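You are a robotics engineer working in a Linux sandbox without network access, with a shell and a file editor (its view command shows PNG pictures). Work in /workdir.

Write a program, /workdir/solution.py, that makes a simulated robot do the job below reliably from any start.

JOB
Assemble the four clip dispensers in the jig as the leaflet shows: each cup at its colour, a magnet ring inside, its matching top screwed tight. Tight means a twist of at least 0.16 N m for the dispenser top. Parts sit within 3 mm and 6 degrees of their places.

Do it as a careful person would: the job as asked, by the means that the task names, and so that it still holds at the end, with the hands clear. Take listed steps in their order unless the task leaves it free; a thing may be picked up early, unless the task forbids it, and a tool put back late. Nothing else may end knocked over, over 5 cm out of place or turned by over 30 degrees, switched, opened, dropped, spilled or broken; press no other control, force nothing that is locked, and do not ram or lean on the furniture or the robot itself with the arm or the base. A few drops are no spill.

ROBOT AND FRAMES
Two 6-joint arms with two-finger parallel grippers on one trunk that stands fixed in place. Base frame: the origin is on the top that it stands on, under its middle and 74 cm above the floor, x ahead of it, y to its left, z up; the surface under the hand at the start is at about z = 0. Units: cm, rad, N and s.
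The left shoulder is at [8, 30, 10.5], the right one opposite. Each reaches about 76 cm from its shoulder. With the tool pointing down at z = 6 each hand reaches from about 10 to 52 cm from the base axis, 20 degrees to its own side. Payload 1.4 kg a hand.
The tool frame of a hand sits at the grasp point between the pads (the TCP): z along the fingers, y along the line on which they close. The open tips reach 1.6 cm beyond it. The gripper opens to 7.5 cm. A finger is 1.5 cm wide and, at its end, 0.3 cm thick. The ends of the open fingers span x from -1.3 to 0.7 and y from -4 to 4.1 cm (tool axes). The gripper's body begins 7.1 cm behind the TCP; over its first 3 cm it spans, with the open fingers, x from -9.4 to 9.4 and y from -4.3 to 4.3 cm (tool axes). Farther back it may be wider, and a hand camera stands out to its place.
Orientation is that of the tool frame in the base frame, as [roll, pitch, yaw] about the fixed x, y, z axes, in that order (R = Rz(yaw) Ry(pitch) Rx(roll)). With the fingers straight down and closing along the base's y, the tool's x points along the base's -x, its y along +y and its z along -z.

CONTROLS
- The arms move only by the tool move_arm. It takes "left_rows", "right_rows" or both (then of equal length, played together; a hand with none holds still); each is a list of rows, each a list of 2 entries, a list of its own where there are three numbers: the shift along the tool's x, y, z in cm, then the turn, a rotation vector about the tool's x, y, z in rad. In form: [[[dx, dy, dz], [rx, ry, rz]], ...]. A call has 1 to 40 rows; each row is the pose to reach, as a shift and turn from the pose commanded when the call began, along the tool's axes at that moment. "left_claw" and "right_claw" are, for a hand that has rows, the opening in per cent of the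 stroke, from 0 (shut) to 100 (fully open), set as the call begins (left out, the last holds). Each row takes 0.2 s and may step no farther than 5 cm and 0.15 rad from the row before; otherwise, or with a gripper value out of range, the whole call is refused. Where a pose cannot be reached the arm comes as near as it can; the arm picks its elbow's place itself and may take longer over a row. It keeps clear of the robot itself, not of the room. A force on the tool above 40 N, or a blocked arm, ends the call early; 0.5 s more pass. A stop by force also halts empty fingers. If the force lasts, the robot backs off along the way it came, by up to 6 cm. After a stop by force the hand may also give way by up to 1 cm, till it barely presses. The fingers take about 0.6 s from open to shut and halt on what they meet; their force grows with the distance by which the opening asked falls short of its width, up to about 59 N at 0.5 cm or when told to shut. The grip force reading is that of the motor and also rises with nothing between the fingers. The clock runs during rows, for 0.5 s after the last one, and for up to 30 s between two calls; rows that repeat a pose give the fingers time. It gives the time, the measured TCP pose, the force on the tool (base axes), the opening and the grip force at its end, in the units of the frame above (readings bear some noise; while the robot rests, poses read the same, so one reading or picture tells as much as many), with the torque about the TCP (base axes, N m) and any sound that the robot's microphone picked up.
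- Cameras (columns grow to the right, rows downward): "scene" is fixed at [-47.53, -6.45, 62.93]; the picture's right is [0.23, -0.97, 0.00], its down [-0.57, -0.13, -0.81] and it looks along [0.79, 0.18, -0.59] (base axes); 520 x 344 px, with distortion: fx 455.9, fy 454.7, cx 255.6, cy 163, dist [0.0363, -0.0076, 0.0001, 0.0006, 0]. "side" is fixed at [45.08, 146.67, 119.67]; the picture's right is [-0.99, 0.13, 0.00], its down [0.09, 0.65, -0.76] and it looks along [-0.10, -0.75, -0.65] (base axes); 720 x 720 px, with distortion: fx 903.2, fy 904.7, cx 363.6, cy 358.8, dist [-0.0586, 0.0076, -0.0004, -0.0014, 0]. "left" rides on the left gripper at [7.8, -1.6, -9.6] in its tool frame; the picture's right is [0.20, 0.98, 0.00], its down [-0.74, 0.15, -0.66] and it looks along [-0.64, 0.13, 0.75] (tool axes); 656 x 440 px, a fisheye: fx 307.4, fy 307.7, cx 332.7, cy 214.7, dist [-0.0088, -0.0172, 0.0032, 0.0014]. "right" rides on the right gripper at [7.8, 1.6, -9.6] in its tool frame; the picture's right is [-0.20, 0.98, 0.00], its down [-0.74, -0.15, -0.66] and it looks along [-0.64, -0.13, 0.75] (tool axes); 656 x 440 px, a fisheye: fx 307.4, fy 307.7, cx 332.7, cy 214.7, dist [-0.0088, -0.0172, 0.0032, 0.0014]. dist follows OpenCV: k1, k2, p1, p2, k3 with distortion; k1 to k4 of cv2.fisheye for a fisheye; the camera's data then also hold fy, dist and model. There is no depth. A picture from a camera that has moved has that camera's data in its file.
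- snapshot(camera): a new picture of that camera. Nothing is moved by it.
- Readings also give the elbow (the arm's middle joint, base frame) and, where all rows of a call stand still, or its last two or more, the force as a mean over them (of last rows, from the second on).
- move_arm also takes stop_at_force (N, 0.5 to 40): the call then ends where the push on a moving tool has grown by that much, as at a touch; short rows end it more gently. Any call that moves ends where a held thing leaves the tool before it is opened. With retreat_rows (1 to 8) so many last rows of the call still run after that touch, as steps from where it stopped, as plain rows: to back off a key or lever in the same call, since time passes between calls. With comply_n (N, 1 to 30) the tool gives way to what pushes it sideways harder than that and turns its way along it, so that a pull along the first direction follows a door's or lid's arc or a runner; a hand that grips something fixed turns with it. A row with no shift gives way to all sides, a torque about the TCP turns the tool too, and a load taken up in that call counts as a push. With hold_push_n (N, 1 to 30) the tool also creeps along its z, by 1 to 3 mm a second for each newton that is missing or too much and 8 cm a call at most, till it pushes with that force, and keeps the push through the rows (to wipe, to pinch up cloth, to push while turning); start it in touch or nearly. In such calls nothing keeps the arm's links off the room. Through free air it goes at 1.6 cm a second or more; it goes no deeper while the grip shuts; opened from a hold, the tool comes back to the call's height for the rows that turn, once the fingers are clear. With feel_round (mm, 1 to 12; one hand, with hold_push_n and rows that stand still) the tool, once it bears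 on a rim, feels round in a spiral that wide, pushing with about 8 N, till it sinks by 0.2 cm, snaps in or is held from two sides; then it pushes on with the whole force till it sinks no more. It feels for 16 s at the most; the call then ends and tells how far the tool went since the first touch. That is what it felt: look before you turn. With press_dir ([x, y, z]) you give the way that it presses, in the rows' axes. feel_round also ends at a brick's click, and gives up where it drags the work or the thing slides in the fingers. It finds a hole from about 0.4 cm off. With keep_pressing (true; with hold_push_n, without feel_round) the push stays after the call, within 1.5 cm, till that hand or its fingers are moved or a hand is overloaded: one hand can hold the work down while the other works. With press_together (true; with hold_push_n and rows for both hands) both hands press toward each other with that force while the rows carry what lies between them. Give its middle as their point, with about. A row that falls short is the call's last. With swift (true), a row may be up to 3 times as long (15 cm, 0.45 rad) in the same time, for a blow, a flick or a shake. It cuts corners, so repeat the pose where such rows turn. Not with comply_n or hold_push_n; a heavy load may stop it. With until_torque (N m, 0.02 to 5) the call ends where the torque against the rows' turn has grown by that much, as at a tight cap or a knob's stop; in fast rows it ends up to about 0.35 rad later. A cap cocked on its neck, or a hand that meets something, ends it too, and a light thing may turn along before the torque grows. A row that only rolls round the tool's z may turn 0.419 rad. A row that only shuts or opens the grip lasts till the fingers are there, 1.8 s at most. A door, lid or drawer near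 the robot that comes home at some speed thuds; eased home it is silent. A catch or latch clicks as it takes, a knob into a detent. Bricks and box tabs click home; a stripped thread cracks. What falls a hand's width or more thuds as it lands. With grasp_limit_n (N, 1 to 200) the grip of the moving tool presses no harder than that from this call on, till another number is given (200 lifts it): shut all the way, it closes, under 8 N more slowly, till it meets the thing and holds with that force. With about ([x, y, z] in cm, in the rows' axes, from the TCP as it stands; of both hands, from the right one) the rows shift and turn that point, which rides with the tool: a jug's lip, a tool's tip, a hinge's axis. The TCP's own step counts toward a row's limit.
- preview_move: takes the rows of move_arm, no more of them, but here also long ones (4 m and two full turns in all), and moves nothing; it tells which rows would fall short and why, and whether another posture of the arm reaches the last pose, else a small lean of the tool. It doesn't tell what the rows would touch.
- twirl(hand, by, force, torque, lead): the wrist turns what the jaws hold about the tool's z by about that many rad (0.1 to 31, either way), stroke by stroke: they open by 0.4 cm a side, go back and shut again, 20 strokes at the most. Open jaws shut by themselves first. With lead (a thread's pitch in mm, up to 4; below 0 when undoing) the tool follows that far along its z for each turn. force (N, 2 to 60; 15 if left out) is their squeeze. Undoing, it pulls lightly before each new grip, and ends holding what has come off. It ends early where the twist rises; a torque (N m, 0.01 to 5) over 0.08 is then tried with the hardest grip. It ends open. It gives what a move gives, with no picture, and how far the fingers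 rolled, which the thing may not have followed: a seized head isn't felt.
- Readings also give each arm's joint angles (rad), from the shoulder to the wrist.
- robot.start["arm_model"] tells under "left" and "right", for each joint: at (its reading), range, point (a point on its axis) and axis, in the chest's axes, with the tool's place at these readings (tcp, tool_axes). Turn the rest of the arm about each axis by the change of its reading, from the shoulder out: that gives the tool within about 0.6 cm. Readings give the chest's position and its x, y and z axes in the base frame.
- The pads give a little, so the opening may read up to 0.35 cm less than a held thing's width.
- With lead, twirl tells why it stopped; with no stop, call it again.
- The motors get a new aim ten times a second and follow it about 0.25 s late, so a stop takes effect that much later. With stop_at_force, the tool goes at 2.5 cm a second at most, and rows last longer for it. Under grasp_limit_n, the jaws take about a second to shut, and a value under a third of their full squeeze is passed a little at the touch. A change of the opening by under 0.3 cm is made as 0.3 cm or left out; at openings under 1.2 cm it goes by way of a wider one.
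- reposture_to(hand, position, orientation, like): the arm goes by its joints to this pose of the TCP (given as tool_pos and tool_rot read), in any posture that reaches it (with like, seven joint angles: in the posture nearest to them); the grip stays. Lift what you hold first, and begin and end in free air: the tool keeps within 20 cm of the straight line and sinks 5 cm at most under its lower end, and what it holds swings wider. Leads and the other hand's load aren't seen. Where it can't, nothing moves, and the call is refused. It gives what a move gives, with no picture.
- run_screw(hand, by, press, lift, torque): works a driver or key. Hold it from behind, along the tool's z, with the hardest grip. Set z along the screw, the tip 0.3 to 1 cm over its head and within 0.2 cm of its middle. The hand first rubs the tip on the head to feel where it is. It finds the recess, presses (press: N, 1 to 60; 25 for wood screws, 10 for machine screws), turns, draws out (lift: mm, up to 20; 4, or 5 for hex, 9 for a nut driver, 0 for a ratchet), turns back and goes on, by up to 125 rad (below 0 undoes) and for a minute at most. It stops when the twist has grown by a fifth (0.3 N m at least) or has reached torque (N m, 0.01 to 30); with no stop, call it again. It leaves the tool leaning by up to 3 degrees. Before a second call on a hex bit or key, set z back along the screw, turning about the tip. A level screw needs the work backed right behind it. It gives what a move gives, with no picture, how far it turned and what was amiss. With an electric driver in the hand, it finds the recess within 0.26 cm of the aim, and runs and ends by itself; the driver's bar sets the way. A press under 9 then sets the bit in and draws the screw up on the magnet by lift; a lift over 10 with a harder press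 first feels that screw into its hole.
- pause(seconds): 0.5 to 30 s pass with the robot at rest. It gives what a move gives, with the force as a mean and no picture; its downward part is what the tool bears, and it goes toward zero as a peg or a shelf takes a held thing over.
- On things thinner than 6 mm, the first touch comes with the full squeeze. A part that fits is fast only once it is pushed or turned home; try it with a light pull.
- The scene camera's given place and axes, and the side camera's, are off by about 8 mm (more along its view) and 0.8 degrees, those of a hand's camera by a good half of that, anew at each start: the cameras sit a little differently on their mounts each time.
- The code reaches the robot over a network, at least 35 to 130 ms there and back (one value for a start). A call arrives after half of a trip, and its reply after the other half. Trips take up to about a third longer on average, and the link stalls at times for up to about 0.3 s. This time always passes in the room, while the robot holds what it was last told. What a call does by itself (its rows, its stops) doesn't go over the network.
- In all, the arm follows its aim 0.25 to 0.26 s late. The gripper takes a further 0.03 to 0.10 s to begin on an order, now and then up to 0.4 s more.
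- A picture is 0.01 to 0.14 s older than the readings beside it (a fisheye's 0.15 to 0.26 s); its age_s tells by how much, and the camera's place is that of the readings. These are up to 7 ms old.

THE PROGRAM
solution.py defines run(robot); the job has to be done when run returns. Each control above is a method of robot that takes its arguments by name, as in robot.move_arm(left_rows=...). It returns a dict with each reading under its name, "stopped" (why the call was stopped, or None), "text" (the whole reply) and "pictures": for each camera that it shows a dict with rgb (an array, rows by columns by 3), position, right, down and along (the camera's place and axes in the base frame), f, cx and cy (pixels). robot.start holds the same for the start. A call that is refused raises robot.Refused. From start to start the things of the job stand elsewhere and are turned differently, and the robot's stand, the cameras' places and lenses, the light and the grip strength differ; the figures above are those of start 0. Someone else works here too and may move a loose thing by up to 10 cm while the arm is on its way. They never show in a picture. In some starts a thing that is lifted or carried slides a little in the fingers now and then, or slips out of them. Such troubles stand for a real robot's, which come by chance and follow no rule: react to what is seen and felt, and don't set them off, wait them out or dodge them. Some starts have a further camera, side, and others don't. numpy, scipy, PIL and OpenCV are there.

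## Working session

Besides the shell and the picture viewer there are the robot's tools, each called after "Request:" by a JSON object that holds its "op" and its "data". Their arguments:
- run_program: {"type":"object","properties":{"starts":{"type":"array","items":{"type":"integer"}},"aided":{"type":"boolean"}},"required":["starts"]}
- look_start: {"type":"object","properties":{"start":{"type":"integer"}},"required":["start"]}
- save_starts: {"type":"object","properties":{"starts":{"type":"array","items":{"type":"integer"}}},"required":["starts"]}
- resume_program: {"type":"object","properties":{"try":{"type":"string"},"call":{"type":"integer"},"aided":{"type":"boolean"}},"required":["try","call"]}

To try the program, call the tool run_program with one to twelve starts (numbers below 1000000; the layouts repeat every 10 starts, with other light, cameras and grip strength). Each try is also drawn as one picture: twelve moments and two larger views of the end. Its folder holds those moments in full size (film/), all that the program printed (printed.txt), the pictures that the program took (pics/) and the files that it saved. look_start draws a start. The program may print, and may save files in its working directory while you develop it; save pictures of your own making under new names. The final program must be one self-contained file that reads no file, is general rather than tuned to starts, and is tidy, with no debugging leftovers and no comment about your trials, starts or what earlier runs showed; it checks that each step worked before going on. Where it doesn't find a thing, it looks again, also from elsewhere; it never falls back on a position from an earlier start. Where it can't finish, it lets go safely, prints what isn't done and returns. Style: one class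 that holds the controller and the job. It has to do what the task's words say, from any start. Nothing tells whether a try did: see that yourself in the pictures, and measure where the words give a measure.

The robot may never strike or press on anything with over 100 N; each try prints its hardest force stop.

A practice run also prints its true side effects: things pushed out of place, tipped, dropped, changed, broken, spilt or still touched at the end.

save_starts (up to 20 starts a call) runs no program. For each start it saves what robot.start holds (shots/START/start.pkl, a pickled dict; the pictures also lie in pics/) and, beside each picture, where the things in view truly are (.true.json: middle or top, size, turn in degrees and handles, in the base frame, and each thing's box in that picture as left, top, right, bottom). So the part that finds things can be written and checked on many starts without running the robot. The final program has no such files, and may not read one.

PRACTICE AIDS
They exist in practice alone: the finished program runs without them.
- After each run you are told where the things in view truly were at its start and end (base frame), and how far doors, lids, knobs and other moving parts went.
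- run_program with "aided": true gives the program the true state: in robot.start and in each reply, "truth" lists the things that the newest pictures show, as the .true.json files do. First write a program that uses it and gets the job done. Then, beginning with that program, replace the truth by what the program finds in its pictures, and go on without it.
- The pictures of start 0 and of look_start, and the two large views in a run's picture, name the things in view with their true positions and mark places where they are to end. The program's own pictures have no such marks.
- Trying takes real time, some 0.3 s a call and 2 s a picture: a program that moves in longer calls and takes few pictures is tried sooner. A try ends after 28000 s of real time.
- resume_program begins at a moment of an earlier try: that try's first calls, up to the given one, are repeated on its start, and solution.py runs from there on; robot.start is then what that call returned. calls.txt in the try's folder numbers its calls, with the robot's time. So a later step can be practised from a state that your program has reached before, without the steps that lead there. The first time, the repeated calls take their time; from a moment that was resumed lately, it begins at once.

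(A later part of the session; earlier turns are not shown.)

Request:
{"op": "run_program", "data": {"starts": [2,4], "aided": true}}

```text
start 2: the program ran to its end; ended at 96 s after 41 calls; force stops 0; side effects: none; picture: runs/039_start2/film.png
truly, at the start (base frame, cm): dispenser cup middle [54.5, 43.5, 2.9], turned -119.0 degrees; magnet ring middle [41.6, 29.3, 0.5], turned -16.0 degrees; dispenser cup middle [54.3, 27.9, 2.9], turned -153.0 degrees; magnet ring middle [33.7, 20.4, 0.5], turned -46.0 degrees; dispenser cup middle [64.4, 27.0, 2.9], turned -149.0 degrees; magnet ring middle [26.2, 16.5, 0.5], turned -32.0 degrees; dispenser cup middle [34.4, 32.7, 2.9], turned -138.0 degrees; magnet ring middle [18.9, 6.9, 0.5], turned -69.0 degrees; dispenser top middle [24.9, -21.7, 1.0], turned -33.0 degrees; dispenser top middle [9.9, 8.8, 1.0], turned -72.0 degrees; dispenser top middle [18.3, -14.1, 1.0], turned -64.0 degrees; dispenser top middle [14.6, -2.7, 1.0], turned -42.0 degrees; leaflet middle [52.7, -0.2, 13.3], turned -128.0 degrees; postal box lid flap middle [55.8, 58.6, 0.2], turned to 0.0 degrees (shut 90.0, open 0.0); postal box lid middle [61.9, 64.7, 0.2], turned to 0.0 degrees (shut 90.0, open 0.0)
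truly, at the end (base frame, cm): dispenser cup middle [54.5, 43.5, 2.9], turned -119.0 degrees; magnet ring middle [41.6, 29.3, 0.5], turned -16.0 degrees; dispenser cup middle [54.3, 27.9, 2.9], turned -153.0 degrees; magnet ring middle [33.7, 20.4, 0.5], turned -46.0 degrees; dispenser cup middle [64.4, 27.0, 2.9], turned -149.0 degrees; magnet ring middle [26.2, 16.5, 0.5], turned -32.0 degrees; dispenser cup middle [34.4, 32.7, 2.9], turned -138.0 degrees; magnet ring middle [18.9, 6.9, 0.5], turned -69.0 degrees; dispenser top middle [30.2, -27.2, 1.0], turned -28.0 degrees; dispenser top middle [9.9, 8.8, 1.0], turned -72.0 degrees; dispenser top middle [18.3, -14.1, 1.0], turned -64.0 degrees; dispenser top middle [14.6, -2.7, 1.0], turned -42.0 degrees; green lead middle [-17.1, -33.6, 0.2]; postal box lid flap middle [55.8, 58.6, 0.2], turned to 0.0 degrees (shut 90.0, open 0.0); leaflet middle [52.7, -0.2, 13.3], turned -128.0 degrees
truly, parts that move: postal box lid flap turns from 90 (shut) to 0 (open) degrees: 0 at the start, 0 to 0 on the way, 0 at the end; postal box lid turns from 90 (shut) to 0 (open) degrees: 0 at the start, 0 to 0 on the way, 0 at the end; postal box left lid wing turns from 90 (shut) to 0 (open) degrees: 0 at the start, 0 to 0 on the way, 0 at the end; postal box right lid wing turns from 90 (shut) to 0 (open) degrees: 0 at the start, 0 to 0 on the way, 0 at the end
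held [('right', 'top')]
Stopped because forced. Not done: the red dispenser's cup, the blue dispenser's cup, the green dispenser's cup, the yellow dispenser's cup, the red dispenser's ring, the blue dispenser's ring, the green dispenser's ring, the yellow dispenser's ring, the red dispenser's top, the blue dispenser's top, the green dispenser's top, the yellow dispenser's top
['29 TROUBLE forced', '34 TROUBLE forced']

start 4: the program ran to its end; ended at 95 s after 40 calls; force stops 0; side effects: none; picture: runs/039_start4/film.png
truly, at the start (base frame, cm): dispenser cup middle [46.1, 43.6, 2.9], turned -113.0 degrees; magnet ring middle [42.2, 30.4, 0.5], turned -35.0 degrees; dispenser cup middle [58.7, 19.9, 2.9], turned -152.0 degrees; magnet ring middle [35.9, 26.2, 0.5], turned -16.0 degrees; dispenser cup middle [53.9, 27.7, 2.9], turned -130.0 degrees; magnet ring middle [30.2, 18.5, 0.5], turned -31.0 degrees; dispenser cup middle [48.9, 33.8, 2.9], turned -117.0 degrees; magnet ring middle [23.7, 10.2, 0.5], turned -13.0 degrees; dispenser top middle [16.8, -21.4, 1.0], turned -32.0 degrees; dispenser top middle [10.5, 1.9, 1.0], turned -56.0 degrees; dispenser top middle [33.0, -10.8, 1.0], turned -53.0 degrees; dispenser top middle [17.1, -2.5, 1.0], turned -77.0 degrees; leaflet middle [63.8, 1.6, 13.3], turned -137.0 degrees; postal box lid flap middle [55.8, 58.6, 0.2], turned to 0.0 degrees (shut 90.0, open 0.0); postal box left lid wing middle [69.4, 56.9, 0.2], turned to 0.0 degrees (shut 90.0, open 0.0); postal box lid middle [61.9, 64.7, 0.2], turned to 0.0 degrees (shut 90.0, open 0.0)
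truly, at the end (base frame, cm): dispenser cup middle [46.1, 43.6, 2.9], turned -113.0 degrees; magnet ring middle [42.2, 30.4, 0.5], turned -35.0 degrees; dispenser cup middle [58.7, 19.9, 2.9], turned -152.0 degrees; magnet ring middle [35.9, 26.2, 0.5], turned -16.0 degrees; dispenser cup middle [53.9, 27.7, 2.9], turned -130.0 degrees; magnet ring middle [30.2, 18.5, 0.5], turned -31.0 degrees; dispenser cup middle [28.7, 36.6, 2.9], turned -74.0 degrees; magnet ring middle [23.7, 10.2, 0.5], turned -13.0 degrees; dispenser top middle [16.8, -21.4, 1.0], turned -32.0 degrees; dispenser top middle [10.5, 1.9, 1.0], turned -56.0 degrees; dispenser top middle [33.0, -10.8, 1.0], turned -53.0 degrees; dispenser top middle [17.1, -2.5, 1.0], turned -77.0 degrees; postal box lid flap middle [55.8, 58.6, 0.2], turned to 0.0 degrees (shut 90.0, open 0.0)
truly, parts that move: postal box lid flap turns from 90 (shut) to 0 (open) degrees: 0 at the start, 0 to 0 on the way, 0 at the end; postal box left lid wing turns from 90 (shut) to 0 (open) degrees: 0 at the start, 0 to 0 on the way, 0 at the end; postal box lid turns from 90 (shut) to 0 (open) degrees: 0 at the start, 0 to 0 on the way, 0 at the end; postal box right lid wing turns from 90 (shut) to 0 (open) degrees: 0 at the start, 0 to 0 on the way, 0 at the end
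held [('left', 'cup')]
Stopped because forced. Not done: the red dispenser's cup, the blue dispenser's cup, the green dispenser's cup, the yellow dispenser's cup, the red dispenser's ring, the blue dispenser's ring, the green dispenser's ring, the yellow dispenser's ring, the red dispenser's top, the blue dispenser's top, the green dispenser's top, the yellow dispenser's top
['28 TROUBLE forced', '33 TROUBLE forced']
```

```bash
cd /workdir && ./mkfinal && cp solution.py final_040.py && rm -rf src_040 && cp -r src src_040 && grep -c 'trace\|#D' solution.py
```

```text
unused top []
unused methods []
unread attrs []
1880 lines
1
```

Request:
{"op": "run_program", "data": {"starts": [15128,20148,21250,22361,23472,24583,25694,26705,27816,28927,29038,30149]}}

```text
start 15128: the program ran to its end; ended at 934 s after 494 calls; force stops 0; side effects: none; picture: runs/040_start15128/film.png
truly, at the start (base frame, cm): dispenser cup middle [47.6, 46.6, 2.9], turned -141.0 degrees; magnet ring middle [43.5, 28.1, 0.5], turned -46.0 degrees; dispenser cup middle [56.9, 27.4, 2.9], turned -166.0 degrees; magnet ring middle [30.9, 16.5, 0.5], turned -40.0 degrees; dispenser cup middle [65.1, 36.9, 2.9], turned -159.0 degrees; magnet ring middle [25.9, 12.8, 0.5], turned -56.0 degrees; dispenser cup middle [41.4, 34.9, 2.9], turned -106.0 degrees; magnet ring middle [17.9, 14.1, 0.5], turned -14.0 degrees; dispenser top middle [10.1, -17.7, 1.0], turned -55.0 degrees; dispenser top middle [7.5, 9.6, 1.0], turned -40.0 degrees; dispenser top middle [16.7, 0.8, 1.0], turned -25.0 degrees; dispenser top middle [7.8, -6.8, 1.0], turned -42.0 degrees; postal box lid flap middle [55.8, 58.6, 0.2], turned to 0.0 degrees (shut 90.0, open 0.0); leaflet middle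 [56.1, -3.6, 13.3], turned -122.0 degrees; postal box left lid wing middle [69.4, 56.9, 0.2], turned to 0.0 degrees (shut 90.0, open 0.0); postal box lid middle [61.9, 64.7, 0.2], turned to 0.0 degrees (shut 90.0, open 0.0)
truly, at the end (base frame, cm): dispenser cup middle [46.3, 19.4, 3.8], turned 134.0 degrees; magnet ring middle [27.2, 0.4, 6.8], turned -56.0 degrees; dispenser cup middle [39.9, 13.1, 3.8], turned 135.0 degrees; magnet ring middle [39.9, 13.1, 6.8], turned -56.0 degrees; dispenser cup middle [33.6, 6.7, 3.8], turned 134.0 degrees; magnet ring middle [46.3, 19.4, 6.8], turned -60.0 degrees; dispenser cup middle [27.2, 0.3, 3.8], turned -136.0 degrees; magnet ring middle [33.6, 6.8, 6.8], turned -21.0 degrees; dispenser top middle [46.3, 19.4, 6.7], turned -51.0 degrees; dispenser top middle [39.9, 13.1, 6.7], turned -109.0 degrees; dispenser top middle [33.6, 6.7, 6.7], turned -81.0 degrees; dispenser top middle [27.2, 0.3, 6.7], turned -139.0 degrees; postal box lid flap middle [55.8, 58.6, 0.2], turned to 0.0 degrees (shut 90.0, open 0.0); green lead middle [-17.1, -33.6, 0.2]
truly, parts that move: postal box lid flap turns from 90 (shut) to 0 (open) degrees: 0 at the start, 0 to 0 on the way, 0 at the end; postal box left lid wing turns from 90 (shut) to 0 (open) degrees: 0 at the start, 0 to 0 on the way, 0 at the end; postal box lid turns from 90 (shut) to 0 (open) degrees: 0 at the start, 0 to 0 on the way, 0 at the end; postal box right lid wing turns from 90 (shut) to 0 (open) degrees: 0 at the start, 0 to 0 on the way, 0 at the end; postal box left back ear turns from 90 (shut) to 0 (open) degrees: 0 at the start, 0 to 0 on the way, 0 at the end
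All four dispensers are assembled.

start 20148: the program ran to its end; ended at 963 s after 498 calls; force stops 0; side effects: none; picture: runs/040_start20148/film.png
truly, at the start (base frame, cm): dispenser cup middle [47.6, 46.6, 2.9], turned -141.0 degrees; magnet ring middle [43.5, 28.1, 0.5], turned -46.0 degrees; dispenser cup middle [56.9, 27.4, 2.9], turned -166.0 degrees; magnet ring middle [30.9, 16.5, 0.5], turned -40.0 degrees; dispenser cup middle [65.1, 36.9, 2.9], turned -159.0 degrees; magnet ring middle [25.9, 12.8, 0.5], turned -56.0 degrees; dispenser cup middle [41.4, 34.9, 2.9], turned -106.0 degrees; magnet ring middle [17.9, 14.1, 0.5], turned -14.0 degrees; dispenser top middle [10.1, -17.7, 1.0], turned -55.0 degrees; dispenser top middle [7.5, 9.6, 1.0], turned -40.0 degrees; dispenser top middle [16.7, 0.8, 1.0], turned -25.0 degrees; dispenser top middle [7.8, -6.8, 1.0], turned -42.0 degrees; postal box lid flap middle [55.8, 58.6, 0.2], turned to 0.0 degrees (shut 90.0, open 0.0); leaflet middle [56.1, -3.6, 13.3], turned -122.0 degrees; postal box left lid wing middle [69.4, 56.9, 0.2], turned to 0.0 degrees (shut 90.0, open 0.0); postal box lid middle [61.9, 64.7, 0.2], turned to 0.0 degrees (shut 90.0, open 0.0)
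truly, at the end (base frame, cm): dispenser cup middle [46.3, 19.4, 3.8], turned 134.0 degrees; magnet ring middle [27.2, 0.4, 6.8], turned -60.0 degrees; dispenser cup middle [39.9, 13.1, 3.8], turned 134.0 degrees; magnet ring middle [40.0, 13.1, 6.8], turned -58.0 degrees; dispenser cup middle [33.6, 6.7, 3.8], turned 135.0 degrees; magnet ring middle [33.5, 6.6, 6.8], turned -59.0 degrees; dispenser cup middle [27.2, 0.3, 3.8], turned -136.0 degrees; magnet ring middle [46.4, 19.4, 6.8], turned -9.0 degrees; dispenser top middle [46.3, 19.4, 6.7], turned -52.0 degrees; dispenser top middle [39.9, 13.1, 6.7], turned -95.0 degrees; dispenser top middle [33.6, 6.7, 6.7], turned -79.0 degrees; dispenser top middle [27.2, 0.3, 6.7], turned -155.0 degrees; postal box lid flap middle [55.8, 58.6, 0.2], turned to 0.0 degrees (shut 90.0, open 0.0); green lead middle [-17.1, -33.6, 0.2]
truly, parts that move: postal box lid flap turns from 90 (shut) to 0 (open) degrees: 0 at the start, 0 to 0 on the way, 0 at the end; postal box left lid wing turns from 90 (shut) to 0 (open) degrees: 0 at the start, 0 to 0 on the way, 0 at the end; postal box lid turns from 90 (shut) to 0 (open) degrees: 0 at the start, 0 to 0 on the way, 0 at the end; postal box right lid wing turns from 90 (shut) to 0 (open) degrees: 0 at the start, 0 to 0 on the way, 0 at the end; postal box left back ear turns from 90 (shut) to 0 (open) degrees: 0 at the start, 0 to 0 on the way, 0 at the end
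All four dispensers are assembled.

start 21250: the program ran to its end; ended at 959 s after 496 calls; force stops 0; side effects: none; picture: runs/040_start21250/film.png
truly, at the start (base frame, cm): dispenser cup middle [54.8, 43.9, 2.9], turned -146.0 degrees; magnet ring middle [33.9, 27.8, 0.5], turned -45.0 degrees; dispenser cup middle [57.8, 16.5, 2.9], turned -124.0 degrees; magnet ring middle [36.9, 21.8, 0.5], turned -67.0 degrees; dispenser cup middle [54.1, 28.0, 2.9], turned -101.0 degrees; magnet ring middle [32.5, 17.2, 0.5], turned -36.0 degrees; dispenser cup middle [51.4, 37.3, 2.9], turned -143.0 degrees; magnet ring middle [26.3, 11.0, 0.5], turned -23.0 degrees; dispenser top middle [9.4, -17.6, 1.0], turned -80.0 degrees; dispenser top middle [15.2, 11.4, 1.0], turned -75.0 degrees; dispenser top middle [13.4, -2.5, 1.0], turned -46.0 degrees; dispenser top middle [19.4, -7.2, 1.0], turned -23.0 degrees; leaflet middle [56.6, -8.8, 13.3], turned -136.0 degrees; postal box lid flap middle [55.8, 58.6, 0.2], turned to 0.0 degrees (shut 90.0, open 0.0); postal box left lid wing middle [69.4, 56.9, 0.2], turned to 0.0 degrees (shut 90.0, open 0.0); postal box lid middle [61.9, 64.7, 0.2], turned to 0.0 degrees (shut 90.0, open 0.0)
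truly, at the end (base frame, cm): dispenser cup middle [46.3, 19.4, 3.8], turned 134.0 degrees; magnet ring middle [40.0, 13.1, 6.8], turned -88.0 degrees; dispenser cup middle [40.0, 13.1, 3.8], turned 135.0 degrees; magnet ring middle [46.3, 19.4, 6.8], turned -103.0 degrees; dispenser cup middle [33.6, 6.7, 3.8], turned -136.0 degrees; magnet ring middle [27.2, 0.4, 6.8], turned -62.0 degrees; dispenser cup middle [27.2, 0.4, 3.8], turned 134.0 degrees; magnet ring middle [33.6, 6.7, 6.8], turned -26.0 degrees; dispenser top middle [46.3, 19.4, 6.7], turned -76.0 degrees; dispenser top middle [40.0, 13.1, 6.7], turned -123.0 degrees; dispenser top middle [33.6, 6.7, 6.7], turned -79.0 degrees; dispenser top middle [27.2, 0.4, 6.7], turned -64.0 degrees; green lead middle [-17.1, -33.6, 0.2]; postal box lid flap middle [55.8, 58.6, 0.2], turned to 0.0 degrees (shut 90.0, open 0.0)
truly, parts that move: postal box lid flap turns from 90 (shut) to 0 (open) degrees: 0 at the start, 0 to 0 on the way, 0 at the end; postal box left lid wing turns from 90 (shut) to 0 (open) degrees: 0 at the start, 0 to 0 on the way, 0 at the end; postal box lid turns from 90 (shut) to 0 (open) degrees: 0 at the start, 0 to 0 on the way, 0 at the end; postal box right lid wing turns from 90 (shut) to 0 (open) degrees: 0 at the start, 0 to 0 on the way, 0 at the end
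All four dispensers are assembled.

start 22361: the program ran to its end; ended at 958 s after 477 calls; force stops 0; side effects: none; picture: runs/040_start22361/film.png
truly, at the start (base frame, cm): dispenser cup middle [45.2, 40.4, 2.9], turned -113.0 degrees; magnet ring middle [25.8, 29.9, 0.5], turned -57.0 degrees; dispenser cup middle [54.6, 15.8, 2.9], turned -147.0 degrees; magnet ring middle [31.5, 21.4, 0.5], turned -76.0 degrees; dispenser cup middle [64.3, 37.3, 2.9], turned -154.0 degrees; magnet ring middle [28.5, 16.1, 0.5], turned -60.0 degrees; dispenser cup middle [51.7, 28.4, 2.9], turned -124.0 degrees; magnet ring middle [19.4, 3.0, 0.5], turned -23.0 degrees; dispenser top middle [25.3, -17.3, 1.0], turned -12.0 degrees; dispenser top middle [12.4, 0.4, 1.0], turned -32.0 degrees; dispenser top middle [18.8, -5.9, 1.0], turned -69.0 degrees; dispenser top middle [8.1, -9.8, 1.0], turned -39.0 degrees; postal box lid flap middle [55.8, 58.6, 0.2], turned to 0.0 degrees (shut 90.0, open 0.0); leaflet middle [58.0, -4.2, 13.3], turned -139.0 degrees; postal box left lid wing middle [69.4, 56.9, 0.2], turned to 0.0 degrees (shut 90.0, open 0.0); postal box lid middle [61.9, 64.7, 0.2], turned to 0.0 degrees (shut 90.0, open 0.0)
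truly, at the end (base frame, cm): dispenser cup middle [46.3, 19.4, 3.8], turned -136.0 degrees; magnet ring middle [33.6, 6.7, 6.8], turned -123.0 degrees; dispenser cup middle [40.0, 13.1, 3.8], turned -135.0 degrees; magnet ring middle [39.9, 13.1, 6.8], turned -104.0 degrees; dispenser cup middle [33.6, 6.7, 3.8], turned 134.0 degrees; magnet ring middle [46.3, 19.4, 6.8], turned -75.0 degrees; dispenser cup middle [27.2, 0.3, 3.8], turned -136.0 degrees; magnet ring middle [27.3, 0.3, 6.8], turned -20.0 degrees; dispenser top middle [46.3, 19.4, 6.7], turned -22.0 degrees; dispenser top middle [40.0, 13.1, 6.7], turned -65.0 degrees; dispenser top middle [33.6, 6.7, 6.7], turned -95.0 degrees; dispenser top middle [27.2, 0.3, 6.7], turned -48.0 degrees; green lead middle [-17.1, -33.6, 0.2]; postal box lid flap middle [55.8, 58.6, 0.2], turned to 0.0 degrees (shut 90.0, open 0.0)
truly, parts that move: postal box lid flap turns from 90 (shut) to 0 (open) degrees: 0 at the start, 0 to 0 on the way, 0 at the end; postal box left lid wing turns from 90 (shut) to 0 (open) degrees: 0 at the start, 0 to 0 on the way, 0 at the end; postal box lid turns from 90 (shut) to 0 (open) degrees: 0 at the start, 0 to 0 on the way, 0 at the end; postal box right lid wing turns from 90 (shut) to 0 (open) degrees: 0 at the start, 0 to 0 on the way, 0 at the end; postal box left back ear turns from 90 (shut) to 0 (open) degrees: 0 at the start, 0 to 0 on the way, 0 at the end
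All four dispensers are assembled.

start 23472: the program ran to its end; ended at 950 s after 487 calls; force stops 0; side effects: none; picture: runs/040_start23472/film.png
truly, at the start (base frame, cm): dispenser cup middle [54.5, 43.5, 2.9], turned -119.0 degrees; magnet ring middle [41.6, 29.3, 0.5], turned -16.0 degrees; dispenser cup middle [54.3, 27.9, 2.9], turned -153.0 degrees; magnet ring middle [33.7, 20.4, 0.5], turned -46.0 degrees; dispenser cup middle [64.4, 27.0, 2.9], turned -149.0 degrees; magnet ring middle [26.2, 16.5, 0.5], turned -32.0 degrees; dispenser cup middle [34.4, 32.7, 2.9], turned -138.0 degrees; magnet ring middle [18.9, 6.9, 0.5], turned -69.0 degrees; dispenser top middle [24.9, -21.7, 1.0], turned -33.0 degrees; dispenser top middle [9.9, 8.8, 1.0], turned -72.0 degrees; dispenser top middle [18.3, -14.1, 1.0], turned -64.0 degrees; dispenser top middle [14.6, -2.7, 1.0], turned -42.0 degrees; leaflet middle [52.7, -0.2, 13.3], turned -128.0 degrees; postal box lid flap middle [55.8, 58.6, 0.2], turned to 0.0 degrees (shut 90.0, open 0.0); postal box left lid wing middle [69.4, 56.9, 0.2], turned to 0.0 degrees (shut 90.0, open 0.0); postal box lid middle [61.9, 64.7, 0.2], turned to 0.0 degrees (shut 90.0, open 0.0)
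truly, at the end (base frame, cm): dispenser cup middle [46.3, 19.4, 3.8], turned -136.0 degrees; magnet ring middle [27.2, 0.4, 6.8], turned -63.0 degrees; dispenser cup middle [40.0, 13.1, 3.8], turned 134.0 degrees; magnet ring middle [33.6, 6.7, 6.8], turned -76.0 degrees; dispenser cup middle [33.6, 6.7, 3.8], turned 134.0 degrees; magnet ring middle [46.3, 19.4, 6.8], turned -45.0 degrees; dispenser cup middle [27.2, 0.3, 3.8], turned 134.0 degrees; magnet ring middle [39.9, 13.0, 6.8], turned -58.0 degrees; dispenser top middle [46.3, 19.4, 6.7], turned -41.0 degrees; dispenser top middle [40.0, 13.1, 6.7], turned -103.0 degrees; dispenser top middle [33.6, 6.7, 6.7], turned -96.0 degrees; dispenser top middle [27.2, 0.3, 6.7], turned -77.0 degrees; green lead middle [-17.1, -33.6, 0.2]; postal box lid flap middle [55.8, 58.6, 0.2], turned to 0.0 degrees (shut 90.0, open 0.0); leaflet middle [52.7, -0.2, 13.3], turned -128.0 degrees
truly, parts that move: postal box lid flap turns from 90 (shut) to 0 (open) degrees: 0 at the start, 0 to 0 on the way, 0 at the end; postal box left lid wing turns from 90 (shut) to 0 (open) degrees: 0 at the start, 0 to 0 on the way, 0 at the end; postal box lid turns from 90 (shut) to 0 (open) degrees: 0 at the start, 0 to 0 on the way, 0 at the end; postal box right lid wing turns from 90 (shut) to 0 (open) degrees: 0 at the start, 0 to 0 on the way, 0 at the end; postal box left back ear turns from 90 (shut) to 0 (open) degrees: 0 at the start, 0 to 0 on the way, 0 at the end
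All four dispensers are assembled.

start 24583: the program ran to its end; ended at 1123 s after 603 calls; force stops 0; side effects: none; picture: runs/040_start24583/film.png
truly, at the start (base frame, cm): dispenser cup middle [57.1, 43.9, 2.9], turned -147.0 degrees; magnet ring middle [23.4, 24.2, 0.5], turned -9.0 degrees; dispenser cup middle [55.1, 29.5, 2.9], turned -155.0 degrees; magnet ring middle [32.1, 20.1, 0.5], turned -46.0 degrees; dispenser cup middle [70.8, 22.8, 2.9], turned -121.0 degrees; magnet ring middle [35.5, 24.3, 0.5], turned -55.0 degrees; dispenser cup middle [37.9, 40.1, 2.9], turned -98.0 degrees; magnet ring middle [17.9, 2.3, 0.5], turned -52.0 degrees; dispenser top middle [26.5, -18.8, 1.0], turned -8.0 degrees; dispenser top middle [6.6, 9.3, 1.0], turned -64.0 degrees; dispenser top middle [17.0, -12.4, 1.0], turned -70.0 degrees; dispenser top middle [9.7, -17.1, 1.0], turned -54.0 degrees; leaflet middle [53.7, -2.9, 13.3], turned -154.0 degrees; postal box lid flap middle [55.8, 58.6, 0.2], turned to 0.0 degrees (shut 90.0, open 0.0); postal box left lid wing middle [69.4, 56.9, 0.2], turned to 0.0 degrees (shut 90.0, open 0.0); postal box lid middle [61.9, 64.7, 0.2], turned to 0.0 degrees (shut 90.0, open 0.0)
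truly, at the end (base frame, cm): dispenser cup middle [46.3, 19.4, 3.8], turned 134.0 degrees; magnet ring middle [27.2, 0.4, 6.8], turned -76.0 degrees; dispenser cup middle [39.9, 13.1, 3.8], turned 134.0 degrees; magnet ring middle [40.0, 13.1, 6.8], turned -90.0 degrees; dispenser cup middle [33.6, 6.7, 3.8], turned -136.0 degrees; magnet ring middle [33.6, 6.7, 6.8], turned -91.0 degrees; dispenser cup middle [27.2, 0.3, 3.8], turned -136.0 degrees; magnet ring middle [46.2, 19.5, 6.8], turned -35.0 degrees; dispenser top middle [46.3, 19.4, 6.7], turned -52.0 degrees; dispenser top middle [39.9, 13.1, 6.7], turned -126.0 degrees; dispenser top middle [33.6, 6.7, 6.7], turned -77.0 degrees; dispenser top middle [27.2, 0.3, 6.7], turned -49.0 degrees; green lead middle [-17.1, -33.6, 0.2]; postal box lid flap middle [55.8, 58.6, 0.2], turned to 0.0 degrees (shut 90.0, open 0.0)
truly, parts that move: postal box lid flap turns from 90 (shut) to 0 (open) degrees: 0 at the start, 0 to 0 on the way, 0 at the end; postal box left lid wing turns from 90 (shut) to 0 (open) degrees: 0 at the start, 0 to 0 on the way, 0 at the end; postal box lid turns from 90 (shut) to 0 (open) degrees: 0 at the start, 0 to 0 on the way, 0 at the end; postal box right lid wing turns from 90 (shut) to 0 (open) degrees: 0 at the start, 0 to 0 on the way, 0 at the end; postal box left back ear turns from 90 (shut) to 0 (open) degrees: 0 at the start, 0 to 0 on the way, 0 at the end
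All four dispensers are assembled.

start 25694: the program ran to its end; ended at 1099 s after 535 calls; force stops 0; side effects: none; picture: runs/040_start25694/film.png
truly, at the start (base frame, cm): dispenser cup middle [46.1, 43.6, 2.9], turned -113.0 degrees; magnet ring middle [42.2, 30.4, 0.5], turned -35.0 degrees; dispenser cup middle [58.7, 19.9, 2.9], turned -152.0 degrees; magnet ring middle [35.9, 26.2, 0.5], turned -16.0 degrees; dispenser cup middle [53.9, 27.7, 2.9], turned -130.0 degrees; magnet ring middle [30.2, 18.5, 0.5], turned -31.0 degrees; dispenser cup middle [48.9, 33.8, 2.9], turned -117.0 degrees; magnet ring middle [23.7, 10.2, 0.5], turned -13.0 degrees; dispenser top middle [16.8, -21.4, 1.0], turned -32.0 degrees; dispenser top middle [10.5, 1.9, 1.0], turned -56.0 degrees; dispenser top middle [33.0, -10.8, 1.0], turned -53.0 degrees; dispenser top middle [17.1, -2.5, 1.0], turned -77.0 degrees; leaflet middle [63.8, 1.6, 13.3], turned -137.0 degrees; postal box lid flap middle [55.8, 58.6, 0.2], turned to 0.0 degrees (shut 90.0, open 0.0); postal box left lid wing middle [69.4, 56.9, 0.2], turned to 0.0 degrees (shut 90.0, open 0.0); postal box lid middle [61.9, 64.7, 0.2], turned to 0.0 degrees (shut 90.0, open 0.0)
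truly, at the end (base frame, cm): dispenser cup middle [46.3, 19.5, 3.8], turned -135.0 degrees; magnet ring middle [46.3, 19.5, 6.8], turned -91.0 degrees; dispenser cup middle [39.9, 13.1, 3.8], turned -136.0 degrees; magnet ring middle [39.9, 13.1, 6.8], turned -57.0 degrees; dispenser cup middle [33.6, 6.7, 3.8], turned -136.0 degrees; magnet ring middle [27.2, 0.4, 6.8], turned -56.0 degrees; dispenser cup middle [27.2, 0.3, 3.8], turned -136.0 degrees; magnet ring middle [33.5, 6.7, 6.8], turned -13.0 degrees; dispenser top middle [46.3, 19.5, 6.7], turned 1.0 degrees; dispenser top middle [40.0, 13.1, 6.7], turned -86.0 degrees; dispenser top middle [33.6, 6.7, 6.7], turned -57.0 degrees; dispenser top middle [27.2, 0.3, 6.7], turned -72.0 degrees; green lead middle [-17.1, -33.6, 0.2]; postal box lid flap middle [55.8, 58.6, 0.2], turned to 0.0 degrees (shut 90.0, open 0.0)
truly, parts that move: postal box lid flap turns from 90 (shut) to 0 (open) degrees: 0 at the start, 0 to 0 on the way, 0 at the end; postal box left lid wing turns from 90 (shut) to 0 (open) degrees: 0 at the start, 0 to 0 on the way, 0 at the end; postal box lid turns from 90 (shut) to 0 (open) degrees: 0 at the start, 0 to 0 on the way, 0 at the end; postal box right lid wing turns from 90 (shut) to 0 (open) degrees: 0 at the start, 0 to 0 on the way, 0 at the end
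All four dispensers are assembled.

start 26705: the program ran to its end; ended at 943 s after 467 calls; force stops 0; side effects: none; picture: runs/040_start26705/film.png
truly, at the start (base frame, cm): dispenser cup middle [56.4, 41.5, 2.9], turned -175.0 degrees; magnet ring middle [42.7, 30.2, 0.5], turned -19.0 degrees; dispenser cup middle [61.6, 25.2, 2.9], turned -133.0 degrees; magnet ring middle [28.8, 20.3, 0.5], turned -70.0 degrees; dispenser cup middle [53.2, 26.8, 2.9], turned -155.0 degrees; magnet ring middle [34.9, 24.5, 0.5], turned -66.0 degrees; dispenser cup middle [49.2, 33.2, 2.9], turned -133.0 degrees; magnet ring middle [26.5, 11.0, 0.5], turned -16.0 degrees; dispenser top middle [27.7, -18.3, 1.0], turned -40.0 degrees; dispenser top middle [12.4, 8.4, 1.0], turned -56.0 degrees; dispenser top middle [22.1, -7.6, 1.0], turned -20.0 degrees; dispenser top middle [10.4, -6.3, 1.0], turned -58.0 degrees; leaflet middle [53.1, -3.4, 13.3], turned -131.0 degrees; postal box lid flap middle [55.8, 58.6, 0.2], turned to 0.0 degrees (shut 90.0, open 0.0); postal box left lid wing middle [69.4, 56.9, 0.2], turned to 0.0 degrees (shut 90.0, open 0.0); postal box lid middle [61.9, 64.7, 0.2], turned to 0.0 degrees (shut 90.0, open 0.0)
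truly, at the end (base frame, cm): dispenser cup middle [46.3, 19.4, 3.8], turned 134.0 degrees; magnet ring middle [33.5, 6.7, 6.8], turned -63.0 degrees; dispenser cup middle [39.9, 13.1, 3.8], turned -135.0 degrees; magnet ring middle [46.3, 19.5, 6.8], turned -90.0 degrees; dispenser cup middle [33.6, 6.7, 3.8], turned 134.0 degrees; magnet ring middle [39.9, 13.0, 6.8], turned -101.0 degrees; dispenser cup middle [27.2, 0.3, 3.8], turned 135.0 degrees; magnet ring middle [27.3, 0.3, 6.8], turned -19.0 degrees; dispenser top middle [46.3, 19.4, 6.7], turned -32.0 degrees; dispenser top middle [39.9, 13.1, 6.7], turned -94.0 degrees; dispenser top middle [33.6, 6.7, 6.7], turned -19.0 degrees; dispenser top middle [27.2, 0.3, 6.7], turned -86.0 degrees; green lead middle [-17.1, -33.6, 0.2]; postal box lid flap middle [55.8, 58.6, 0.2], turned to 0.0 degrees (shut 90.0, open 0.0)
truly, parts that move: postal box lid flap turns from 90 (shut) to 0 (open) degrees: 0 at the start, 0 to 0 on the way, 0 at the end; postal box left lid wing turns from 90 (shut) to 0 (open) degrees: 0 at the start, 0 to 0 on the way, 0 at the end; postal box lid turns from 90 (shut) to 0 (open) degrees: 0 at the start, 0 to 0 on the way, 0 at the end; postal box right lid wing turns from 90 (shut) to 0 (open) degrees: 0 at the start, 0 to 0 on the way, 0 at the end; postal box left back ear turns from 90 (shut) to 0 (open) degrees: 0 at the start, 0 to 0 on the way, 0 at the end
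All four dispensers are assembled.

start 27816: the program ran to its end; ended at 1224 s after 608 calls; force stops 0; side effects: none; picture: runs/040_start27816/film.png
truly, at the start (base frame, cm): dispenser cup middle [57.5, 40.1, 2.9], turned -176.0 degrees; magnet ring middle [38.2, 25.1, 0.5], turned -13.0 degrees; dispenser cup middle [54.8, 28.1, 2.9], turned -170.0 degrees; magnet ring middle [31.1, 16.9, 0.5], turned -45.0 degrees; dispenser cup middle [65.3, 32.5, 2.9], turned -132.0 degrees; magnet ring middle [29.0, 22.8, 0.5], turned -59.0 degrees; dispenser cup middle [39.3, 35.0, 2.9], turned -117.0 degrees; magnet ring middle [20.3, 8.3, 0.5], turned -11.0 degrees; dispenser top middle [20.4, -25.8, 1.0], turned -77.0 degrees; dispenser top middle [15.6, 2.4, 1.0], turned -13.0 degrees; dispenser top middle [29.2, -9.0, 1.0], turned -60.0 degrees; dispenser top middle [6.5, 9.5, 1.0], turned -34.0 degrees; leaflet middle [60.9, 2.2, 13.3], turned -149.0 degrees; postal box lid flap middle [55.8, 58.6, 0.2], turned to 0.0 degrees (shut 90.0, open 0.0); postal box left lid wing middle [69.4, 56.9, 0.2], turned to 0.0 degrees (shut 90.0, open 0.0); postal box lid middle [61.9, 64.7, 0.2], turned to 0.0 degrees (shut 90.0, open 0.0)
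truly, at the end (base frame, cm): dispenser cup middle [46.3, 19.4, 3.8], turned 44.0 degrees; magnet ring middle [46.3, 19.4, 6.8], turned -47.0 degrees; dispenser cup middle [39.9, 13.1, 3.8], turned 134.0 degrees; magnet ring middle [39.9, 13.1, 6.8], turned -65.0 degrees; dispenser cup middle [33.6, 6.7, 3.8], turned 134.0 degrees; magnet ring middle [33.6, 6.7, 6.8], turned -90.0 degrees; dispenser cup middle [27.2, 0.3, 3.8], turned 134.0 degrees; magnet ring middle [27.2, 0.4, 6.8], turned -2.0 degrees; dispenser top middle [46.3, 19.4, 6.7], turned -36.0 degrees; dispenser top middle [39.9, 13.1, 6.7], turned -54.0 degrees; dispenser top middle [33.6, 6.7, 6.7], turned -112.0 degrees; dispenser top middle [27.2, 0.3, 6.7], turned -102.0 degrees; green lead middle [-17.1, -33.6, 0.2]; postal box lid flap middle [55.8, 58.6, 0.2], turned to 0.0 degrees (shut 90.0, open 0.0)
truly, parts that move: postal box lid flap turns from 90 (shut) to 0 (open) degrees: 0 at the start, 0 to 0 on the way, 0 at the end; postal box left lid wing turns from 90 (shut) to 0 (open) degrees: 0 at the start, 0 to 0 on the way, 0 at the end; postal box lid turns from 90 (shut) to 0 (open) degrees: 0 at the start, 0 to 0 on the way, 0 at the end; postal box right lid wing turns from 90 (shut) to 0 (open) degrees: 0 at the start, 0 to 0 on the way, 0 at the end; postal box left back ear turns from 90 (shut) to 0 (open) degrees: 0 at the start, 0 to 0 on the way, 0 at the end
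All four dispensers are assembled.

start 28927: the program ran to its end; ended at 1080 s after 547 calls; force stops 0; side effects: none; picture: runs/040_start28927/film.png
truly, at the start (base frame, cm): dispenser cup middle [41.1, 41.1, 2.9], turned 179.0 degrees; magnet ring middle [34.4, 26.5, 0.5], turned -51.0 degrees; dispenser cup middle [54.1, 27.1, 2.9], turned -164.0 degrees; magnet ring middle [34.9, 19.6, 0.5], turned -54.0 degrees; dispenser cup middle [65.4, 34.3, 2.9], turned -99.0 degrees; magnet ring middle [26.9, 15.3, 0.5], turned -23.0 degrees; dispenser cup middle [45.5, 32.7, 2.9], turned -166.0 degrees; magnet ring middle [17.7, 19.3, 0.5], turned -64.0 degrees; dispenser top middle [15.8, -17.8, 1.0], turned -21.0 degrees; dispenser top middle [13.3, 2.8, 1.0], turned -16.0 degrees; dispenser top middle [30.2, -8.8, 1.0], turned -62.0 degrees; dispenser top middle [9.1, -10.3, 1.0], turned -41.0 degrees; leaflet middle [55.9, -5.7, 13.3], turned -140.0 degrees; postal box lid flap middle [55.8, 58.6, 0.2], turned to 0.0 degrees (shut 90.0, open 0.0); postal box left lid wing middle [69.4, 56.9, 0.2], turned to 0.0 degrees (shut 90.0, open 0.0); postal box lid middle [61.9, 64.7, 0.2], turned to 0.0 degrees (shut 90.0, open 0.0)
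truly, at the end (base frame, cm): dispenser cup middle [46.3, 19.4, 3.8], turned 134.0 degrees; magnet ring middle [40.0, 13.1, 6.8], turned -92.0 degrees; dispenser cup middle [39.9, 13.1, 3.8], turned 134.0 degrees; magnet ring middle [33.5, 6.8, 6.8], turned -86.0 degrees; dispenser cup middle [33.6, 6.7, 3.8], turned -136.0 degrees; magnet ring middle [46.3, 19.4, 6.8], turned -37.0 degrees; dispenser cup middle [27.2, 0.3, 3.8], turned 134.0 degrees; magnet ring middle [27.2, 0.4, 6.8], turned -121.0 degrees; dispenser top middle [46.3, 19.4, 6.7], turned -6.0 degrees; dispenser top middle [39.9, 13.1, 6.7], turned -52.0 degrees; dispenser top middle [33.6, 6.7, 6.7], turned -10.0 degrees; dispenser top middle [27.2, 0.3, 6.7], turned -51.0 degrees; green lead middle [-17.1, -33.6, 0.2]; postal box lid flap middle [55.8, 58.6, 0.2], turned to 0.0 degrees (shut 90.0, open 0.0)
truly, parts that move: postal box lid flap turns from 90 (shut) to 0 (open) degrees: 0 at the start, 0 to 0 on the way, 0 at the end; postal box left lid wing turns from 90 (shut) to 0 (open) degrees: 0 at the start, 0 to 0 on the way, 0 at the end; postal box lid turns from 90 (shut) to 0 (open) degrees: 0 at the start, 0 to 0 on the way, 0 at the end; postal box right lid wing turns from 90 (shut) to 0 (open) degrees: 0 at the start, 0 to 0 on the way, 0 at the end; postal box left back ear turns from 90 (shut) to 0 (open) degrees: 0 at the start, 0 to 0 on the way, 0 at the end
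All four dispensers are assembled.

start 29038: the program ran to its end; ended at 948 s after 490 calls; force stops 0; side effects: none; picture: runs/040_start29038/film.png
truly, at the start (base frame, cm): dispenser cup middle [47.6, 46.6, 2.9], turned -141.0 degrees; magnet ring middle [43.5, 28.1, 0.5], turned -46.0 degrees; dispenser cup middle [56.9, 27.4, 2.9], turned -166.0 degrees; magnet ring middle [30.9, 16.5, 0.5], turned -40.0 degrees; dispenser cup middle [65.1, 36.9, 2.9], turned -159.0 degrees; magnet ring middle [25.9, 12.8, 0.5], turned -56.0 degrees; dispenser cup middle [41.4, 34.9, 2.9], turned -106.0 degrees; magnet ring middle [17.9, 14.1, 0.5], turned -14.0 degrees; dispenser top middle [10.1, -17.7, 1.0], turned -55.0 degrees; dispenser top middle [7.5, 9.6, 1.0], turned -40.0 degrees; dispenser top middle [16.7, 0.8, 1.0], turned -25.0 degrees; dispenser top middle [7.8, -6.8, 1.0], turned -42.0 degrees; postal box lid flap middle [55.8, 58.6, 0.2], turned to 0.0 degrees (shut 90.0, open 0.0); leaflet middle [56.1, -3.6, 13.3], turned -122.0 degrees; postal box left lid wing middle [69.4, 56.9, 0.2], turned to 0.0 degrees (shut 90.0, open 0.0); postal box lid middle [61.9, 64.7, 0.2], turned to 0.0 degrees (shut 90.0, open 0.0)
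truly, at the end (base frame, cm): dispenser cup middle [46.3, 19.4, 3.8], turned 134.0 degrees; magnet ring middle [27.2, 0.4, 6.8], turned -58.0 degrees; dispenser cup middle [40.0, 13.0, 3.8], turned 134.0 degrees; magnet ring middle [39.9, 13.1, 6.8], turned -60.0 degrees; dispenser cup middle [33.6, 6.7, 3.8], turned 135.0 degrees; magnet ring middle [46.4, 19.4, 6.8], turned -61.0 degrees; dispenser cup middle [27.2, 0.3, 3.8], turned -135.0 degrees; magnet ring middle [33.6, 6.7, 6.8], turned -6.0 degrees; dispenser top middle [46.3, 19.4, 6.7], turned -52.0 degrees; dispenser top middle [40.0, 13.0, 6.7], turned -109.0 degrees; dispenser top middle [33.6, 6.7, 6.7], turned -81.0 degrees; dispenser top middle [27.2, 0.3, 6.7], turned -154.0 degrees; postal box lid flap middle [55.8, 58.6, 0.2], turned to 0.0 degrees (shut 90.0, open 0.0); green lead middle [-17.1, -33.6, 0.2]
truly, parts that move: postal box lid flap turns from 90 (shut) to 0 (open) degrees: 0 at the start, 0 to 0 on the way, 0 at the end; postal box left lid wing turns from 90 (shut) to 0 (open) degrees: 0 at the start, 0 to 0 on the way, 0 at the end; postal box lid turns from 90 (shut) to 0 (open) degrees: 0 at the start, 0 to 0 on the way, 0 at the end; postal box right lid wing turns from 90 (shut) to 0 (open) degrees: 0 at the start, 0 to 0 on the way, 0 at the end; postal box left back ear turns from 90 (shut) to 0 (open) degrees: 0 at the start, 0 to 0 on the way, 0 at the end
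All four dispensers are assembled.

start 30149: the program ran to its end; ended at 934 s after 480 calls; force stops 0; side effects: none; picture: runs/040_start30149/film.png
truly, at the start (base frame, cm): dispenser cup middle [42.6, 40.8, 2.9], turned 178.0 degrees; magnet ring middle [41.4, 24.5, 0.5], turned -24.0 degrees; dispenser cup middle [56.3, 24.0, 2.9], turned -120.0 degrees; magnet ring middle [24.5, 21.6, 0.5], turned -34.0 degrees; dispenser cup middle [62.8, 36.4, 2.9], turned -150.0 degrees; magnet ring middle [24.0, 13.7, 0.5], turned -68.0 degrees; dispenser cup middle [49.2, 32.0, 2.9], turned -144.0 degrees; magnet ring middle [19.4, 6.6, 0.5], turned -66.0 degrees; dispenser top middle [17.8, -22.4, 1.0], turned -25.0 degrees; dispenser top middle [13.9, 15.5, 1.0], turned -38.0 degrees; dispenser top middle [22.0, -8.5, 1.0], turned -52.0 degrees; dispenser top middle [10.6, -6.3, 1.0], turned -47.0 degrees; leaflet middle [52.7, -0.5, 13.3], turned -136.0 degrees; postal box lid flap middle [55.8, 58.6, 0.2], turned to 0.0 degrees (shut 90.0, open 0.0); postal box lid middle [61.9, 64.7, 0.2], turned to 0.0 degrees (shut 90.0, open 0.0)
truly, at the end (base frame, cm): dispenser cup middle [46.3, 19.4, 3.8], turned 135.0 degrees; magnet ring middle [27.3, 0.3, 6.8], turned -28.0 degrees; dispenser cup middle [40.0, 13.1, 3.8], turned -136.0 degrees; magnet ring middle [46.3, 19.4, 6.8], turned -50.0 degrees; dispenser cup middle [33.6, 6.7, 3.8], turned 134.0 degrees; magnet ring middle [33.6, 6.7, 6.8], turned -71.0 degrees; dispenser cup middle [27.2, 0.3, 3.8], turned 134.0 degrees; magnet ring middle [40.0, 13.1, 6.8], turned -51.0 degrees; dispenser top middle [46.3, 19.4, 6.7], turned 25.0 degrees; dispenser top middle [40.0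, 13.1, 6.7], turned -115.0 degrees; dispenser top middle [33.6, 6.7, 6.7], turned -65.0 degrees; dispenser top middle [27.2, 0.3, 6.7], turned -74.0 degrees; green lead middle [-17.1, -33.6, 0.2]; postal box lid flap middle [55.8, 58.6, 0.2], turned to 0.0 degrees (shut 90.0, open 0.0); leaflet middle [52.7, -0.5, 13.3], turned -136.0 degrees
truly, parts that move: postal box lid flap turns from 90 (shut) to 0 (open) degrees: 0 at the start, 0 to 0 on the way, 0 at the end; postal box lid turns from 90 (shut) to 0 (open) degrees: 0 at the start, 0 to 0 on the way, 0 at the end; postal box left lid wing turns from 90 (shut) to 0 (open) degrees: 0 at the start, 0 to 0 on the way, 0 at the end; postal box right lid wing turns from 90 (shut) to 0 (open) degrees: 0 at the start, 0 to 0 on the way, 0 at the end; postal box left back ear turns from 90 (shut) to 0 (open) degrees: 0 at the start, 0 to 0 on the way, 0 at the end
All four dispensers are assembled.
```

```bash
cd /workdir; grep -n 'trace' solution.py | cut -c1-80; cmp solution.py final_040.py && echo same; for d in runs/040_*; do echo "${d:14}: $(awk '$4=="reposture_to" && $1>2 {printf "%s ", $1}' $d/calls.txt)"; done
cat > t103.py <<'E'
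import glob,cv2,numpy as np,os
rows=[]
for d in sorted(glob.glob('runs/040_*')):
    calls=[l.split() for l in open(d+'/calls.txt')]
    snaps=[int(c[0]) for c in calls if c[3]=='snapshot']
    files=[f for f in sorted(glob.glob(d+'/pics/*.png')) if not os.path.basename(f).startswith('000')]
    last=-9
    for i,c in enumerate(calls):
        n=int(c[0])
        if c[3]=='reposture_to' and n>2:
            nxt=min(s for s in snaps+[9999] if s>n)
            if nxt-n<=5 and n-last>5:
                k=snaps.index(nxt); ims=[]
                for m in (k-1,k):
                    im=cv2.resize(cv2.imread(files[m]),None,fx=.33,fy=.33,interpolation=cv2.INTER_AREA)
                    cv2.putText(im,f'{d[14:]} {snaps[m]}',(3,13),0,.45,(0,255,255),1); ims.append(im)
                rows.append(np.hstack(ims+[ims[0][:,:6]*0+255])); print(d[14:],n,end='; ')
            last=n
while len(rows)%3: rows.append(rows[0]*0)
cv2.imwrite('v/a.png',np.vstack([np.hstack(rows[k:k+3]) for k in range(0,len(rows),3)]))
E
python3 t103.py
```

```text
162:    return axis * np.arctan2(size, 0.5 * (np.trace(rotation[:3, :3]) - 1)) /
same
15128: 297 354 409 486 
20148: 90 123 305 356 414 490 
21250: 112 115 157 159 230 233 306 356 412 488 
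22361: 282 339 392 466 
23472: 157 290 343 396 479 
24583: 182 184 276 323 324 369 448 527 596 
25694: 269 307 347 348 351 395 447 527 
26705: 275 326 388 459 
27816: 33 133 134 155 156 167 170 247 249 331 407 458 509 561 563 600 
28927: 282 284 319 378 437 481 485 489 539 
29038: 297 351 404 480 
30149: 284 337 396 472 
20148 90; 20148 123; 21250 112; 21250 157; 21250 230; 23472 157; 24583 182; 24583 276; 24583 323; 25694 307; 25694 347; 27816 33; 27816 133; 27816 155; 27816 167; 27816 247; 27816 331; 27816 561; 28927 282; 28927 481; 30149 396; 
```

View /workdir/v/a.png

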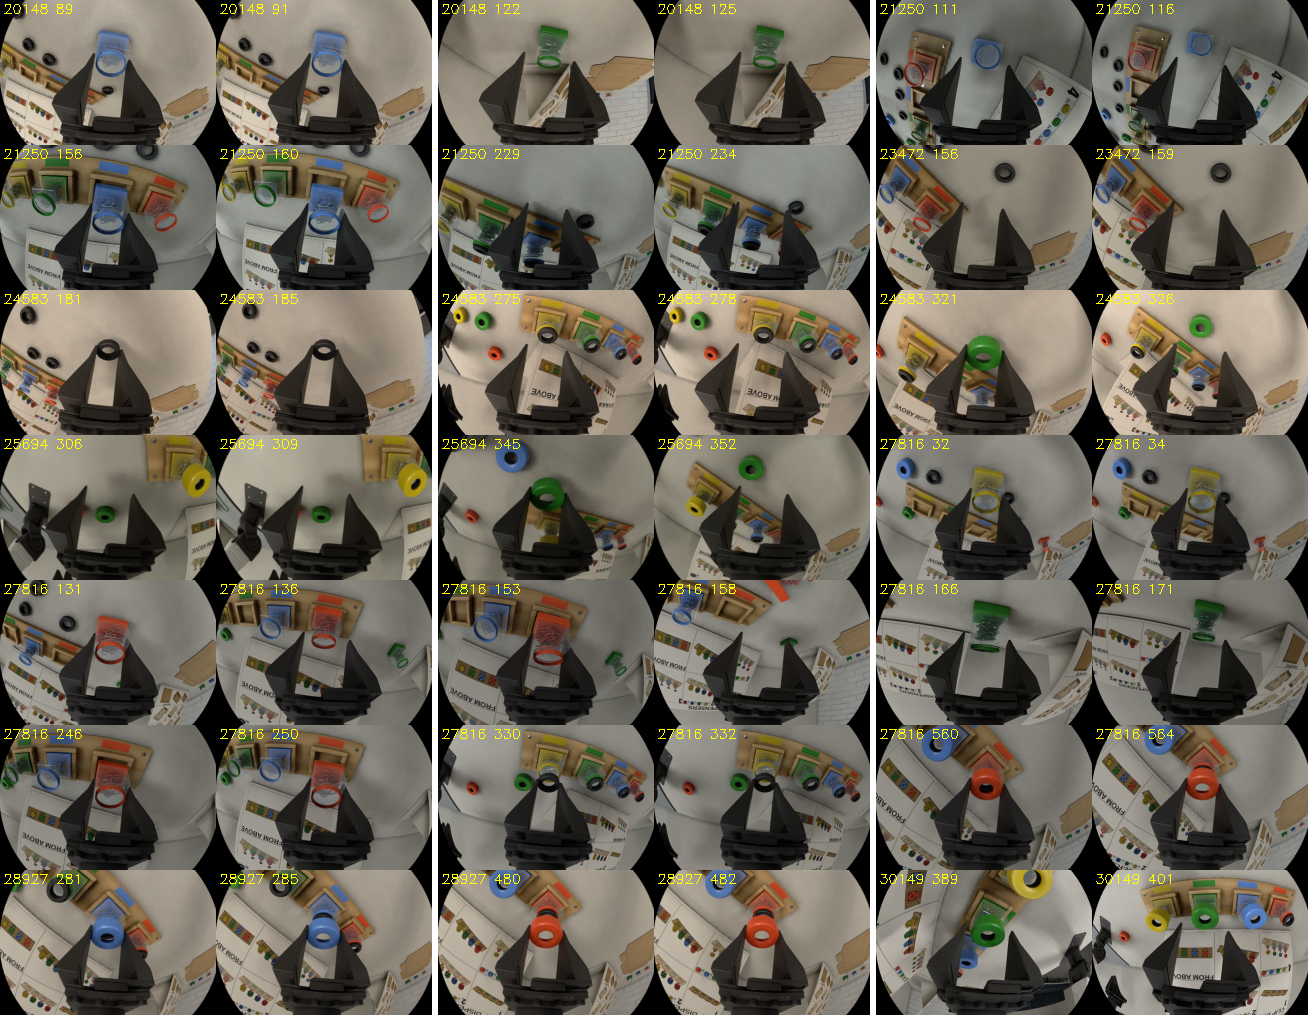

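```bash
cd /workdir; python3 - <<'E'
import glob,cv2,numpy as np,os
d='runs/040_start27816'
calls=[l.split() for l in open(d+'/calls.txt')]
snaps=[int(c[0]) for c in calls if c[3]=='snapshot']
files=[f for f in sorted(glob.glob(d+'/pics/*.png')) if not os.path.basename(f).startswith('000')]
K=[k for k,n in enumerate(snaps) if 158<=n<=240]; K=K[:3]+K[-15::2][:5]
ims=[]
for m in K:
    im=cv2.resize(cv2.imread(files[m]),None,fx=.4,fy=.4,interpolation=cv2.INTER_AREA)
    cv2.putText(im,f'{snaps[m]}',(3,13),0,.45,(0,255,255),1); ims.append(im)
cv2.imwrite('v/a.png',np.vstack([np.hstack(ims[:4]),np.hstack(ims[4:8])]))
E
```

```text
(no output)
```

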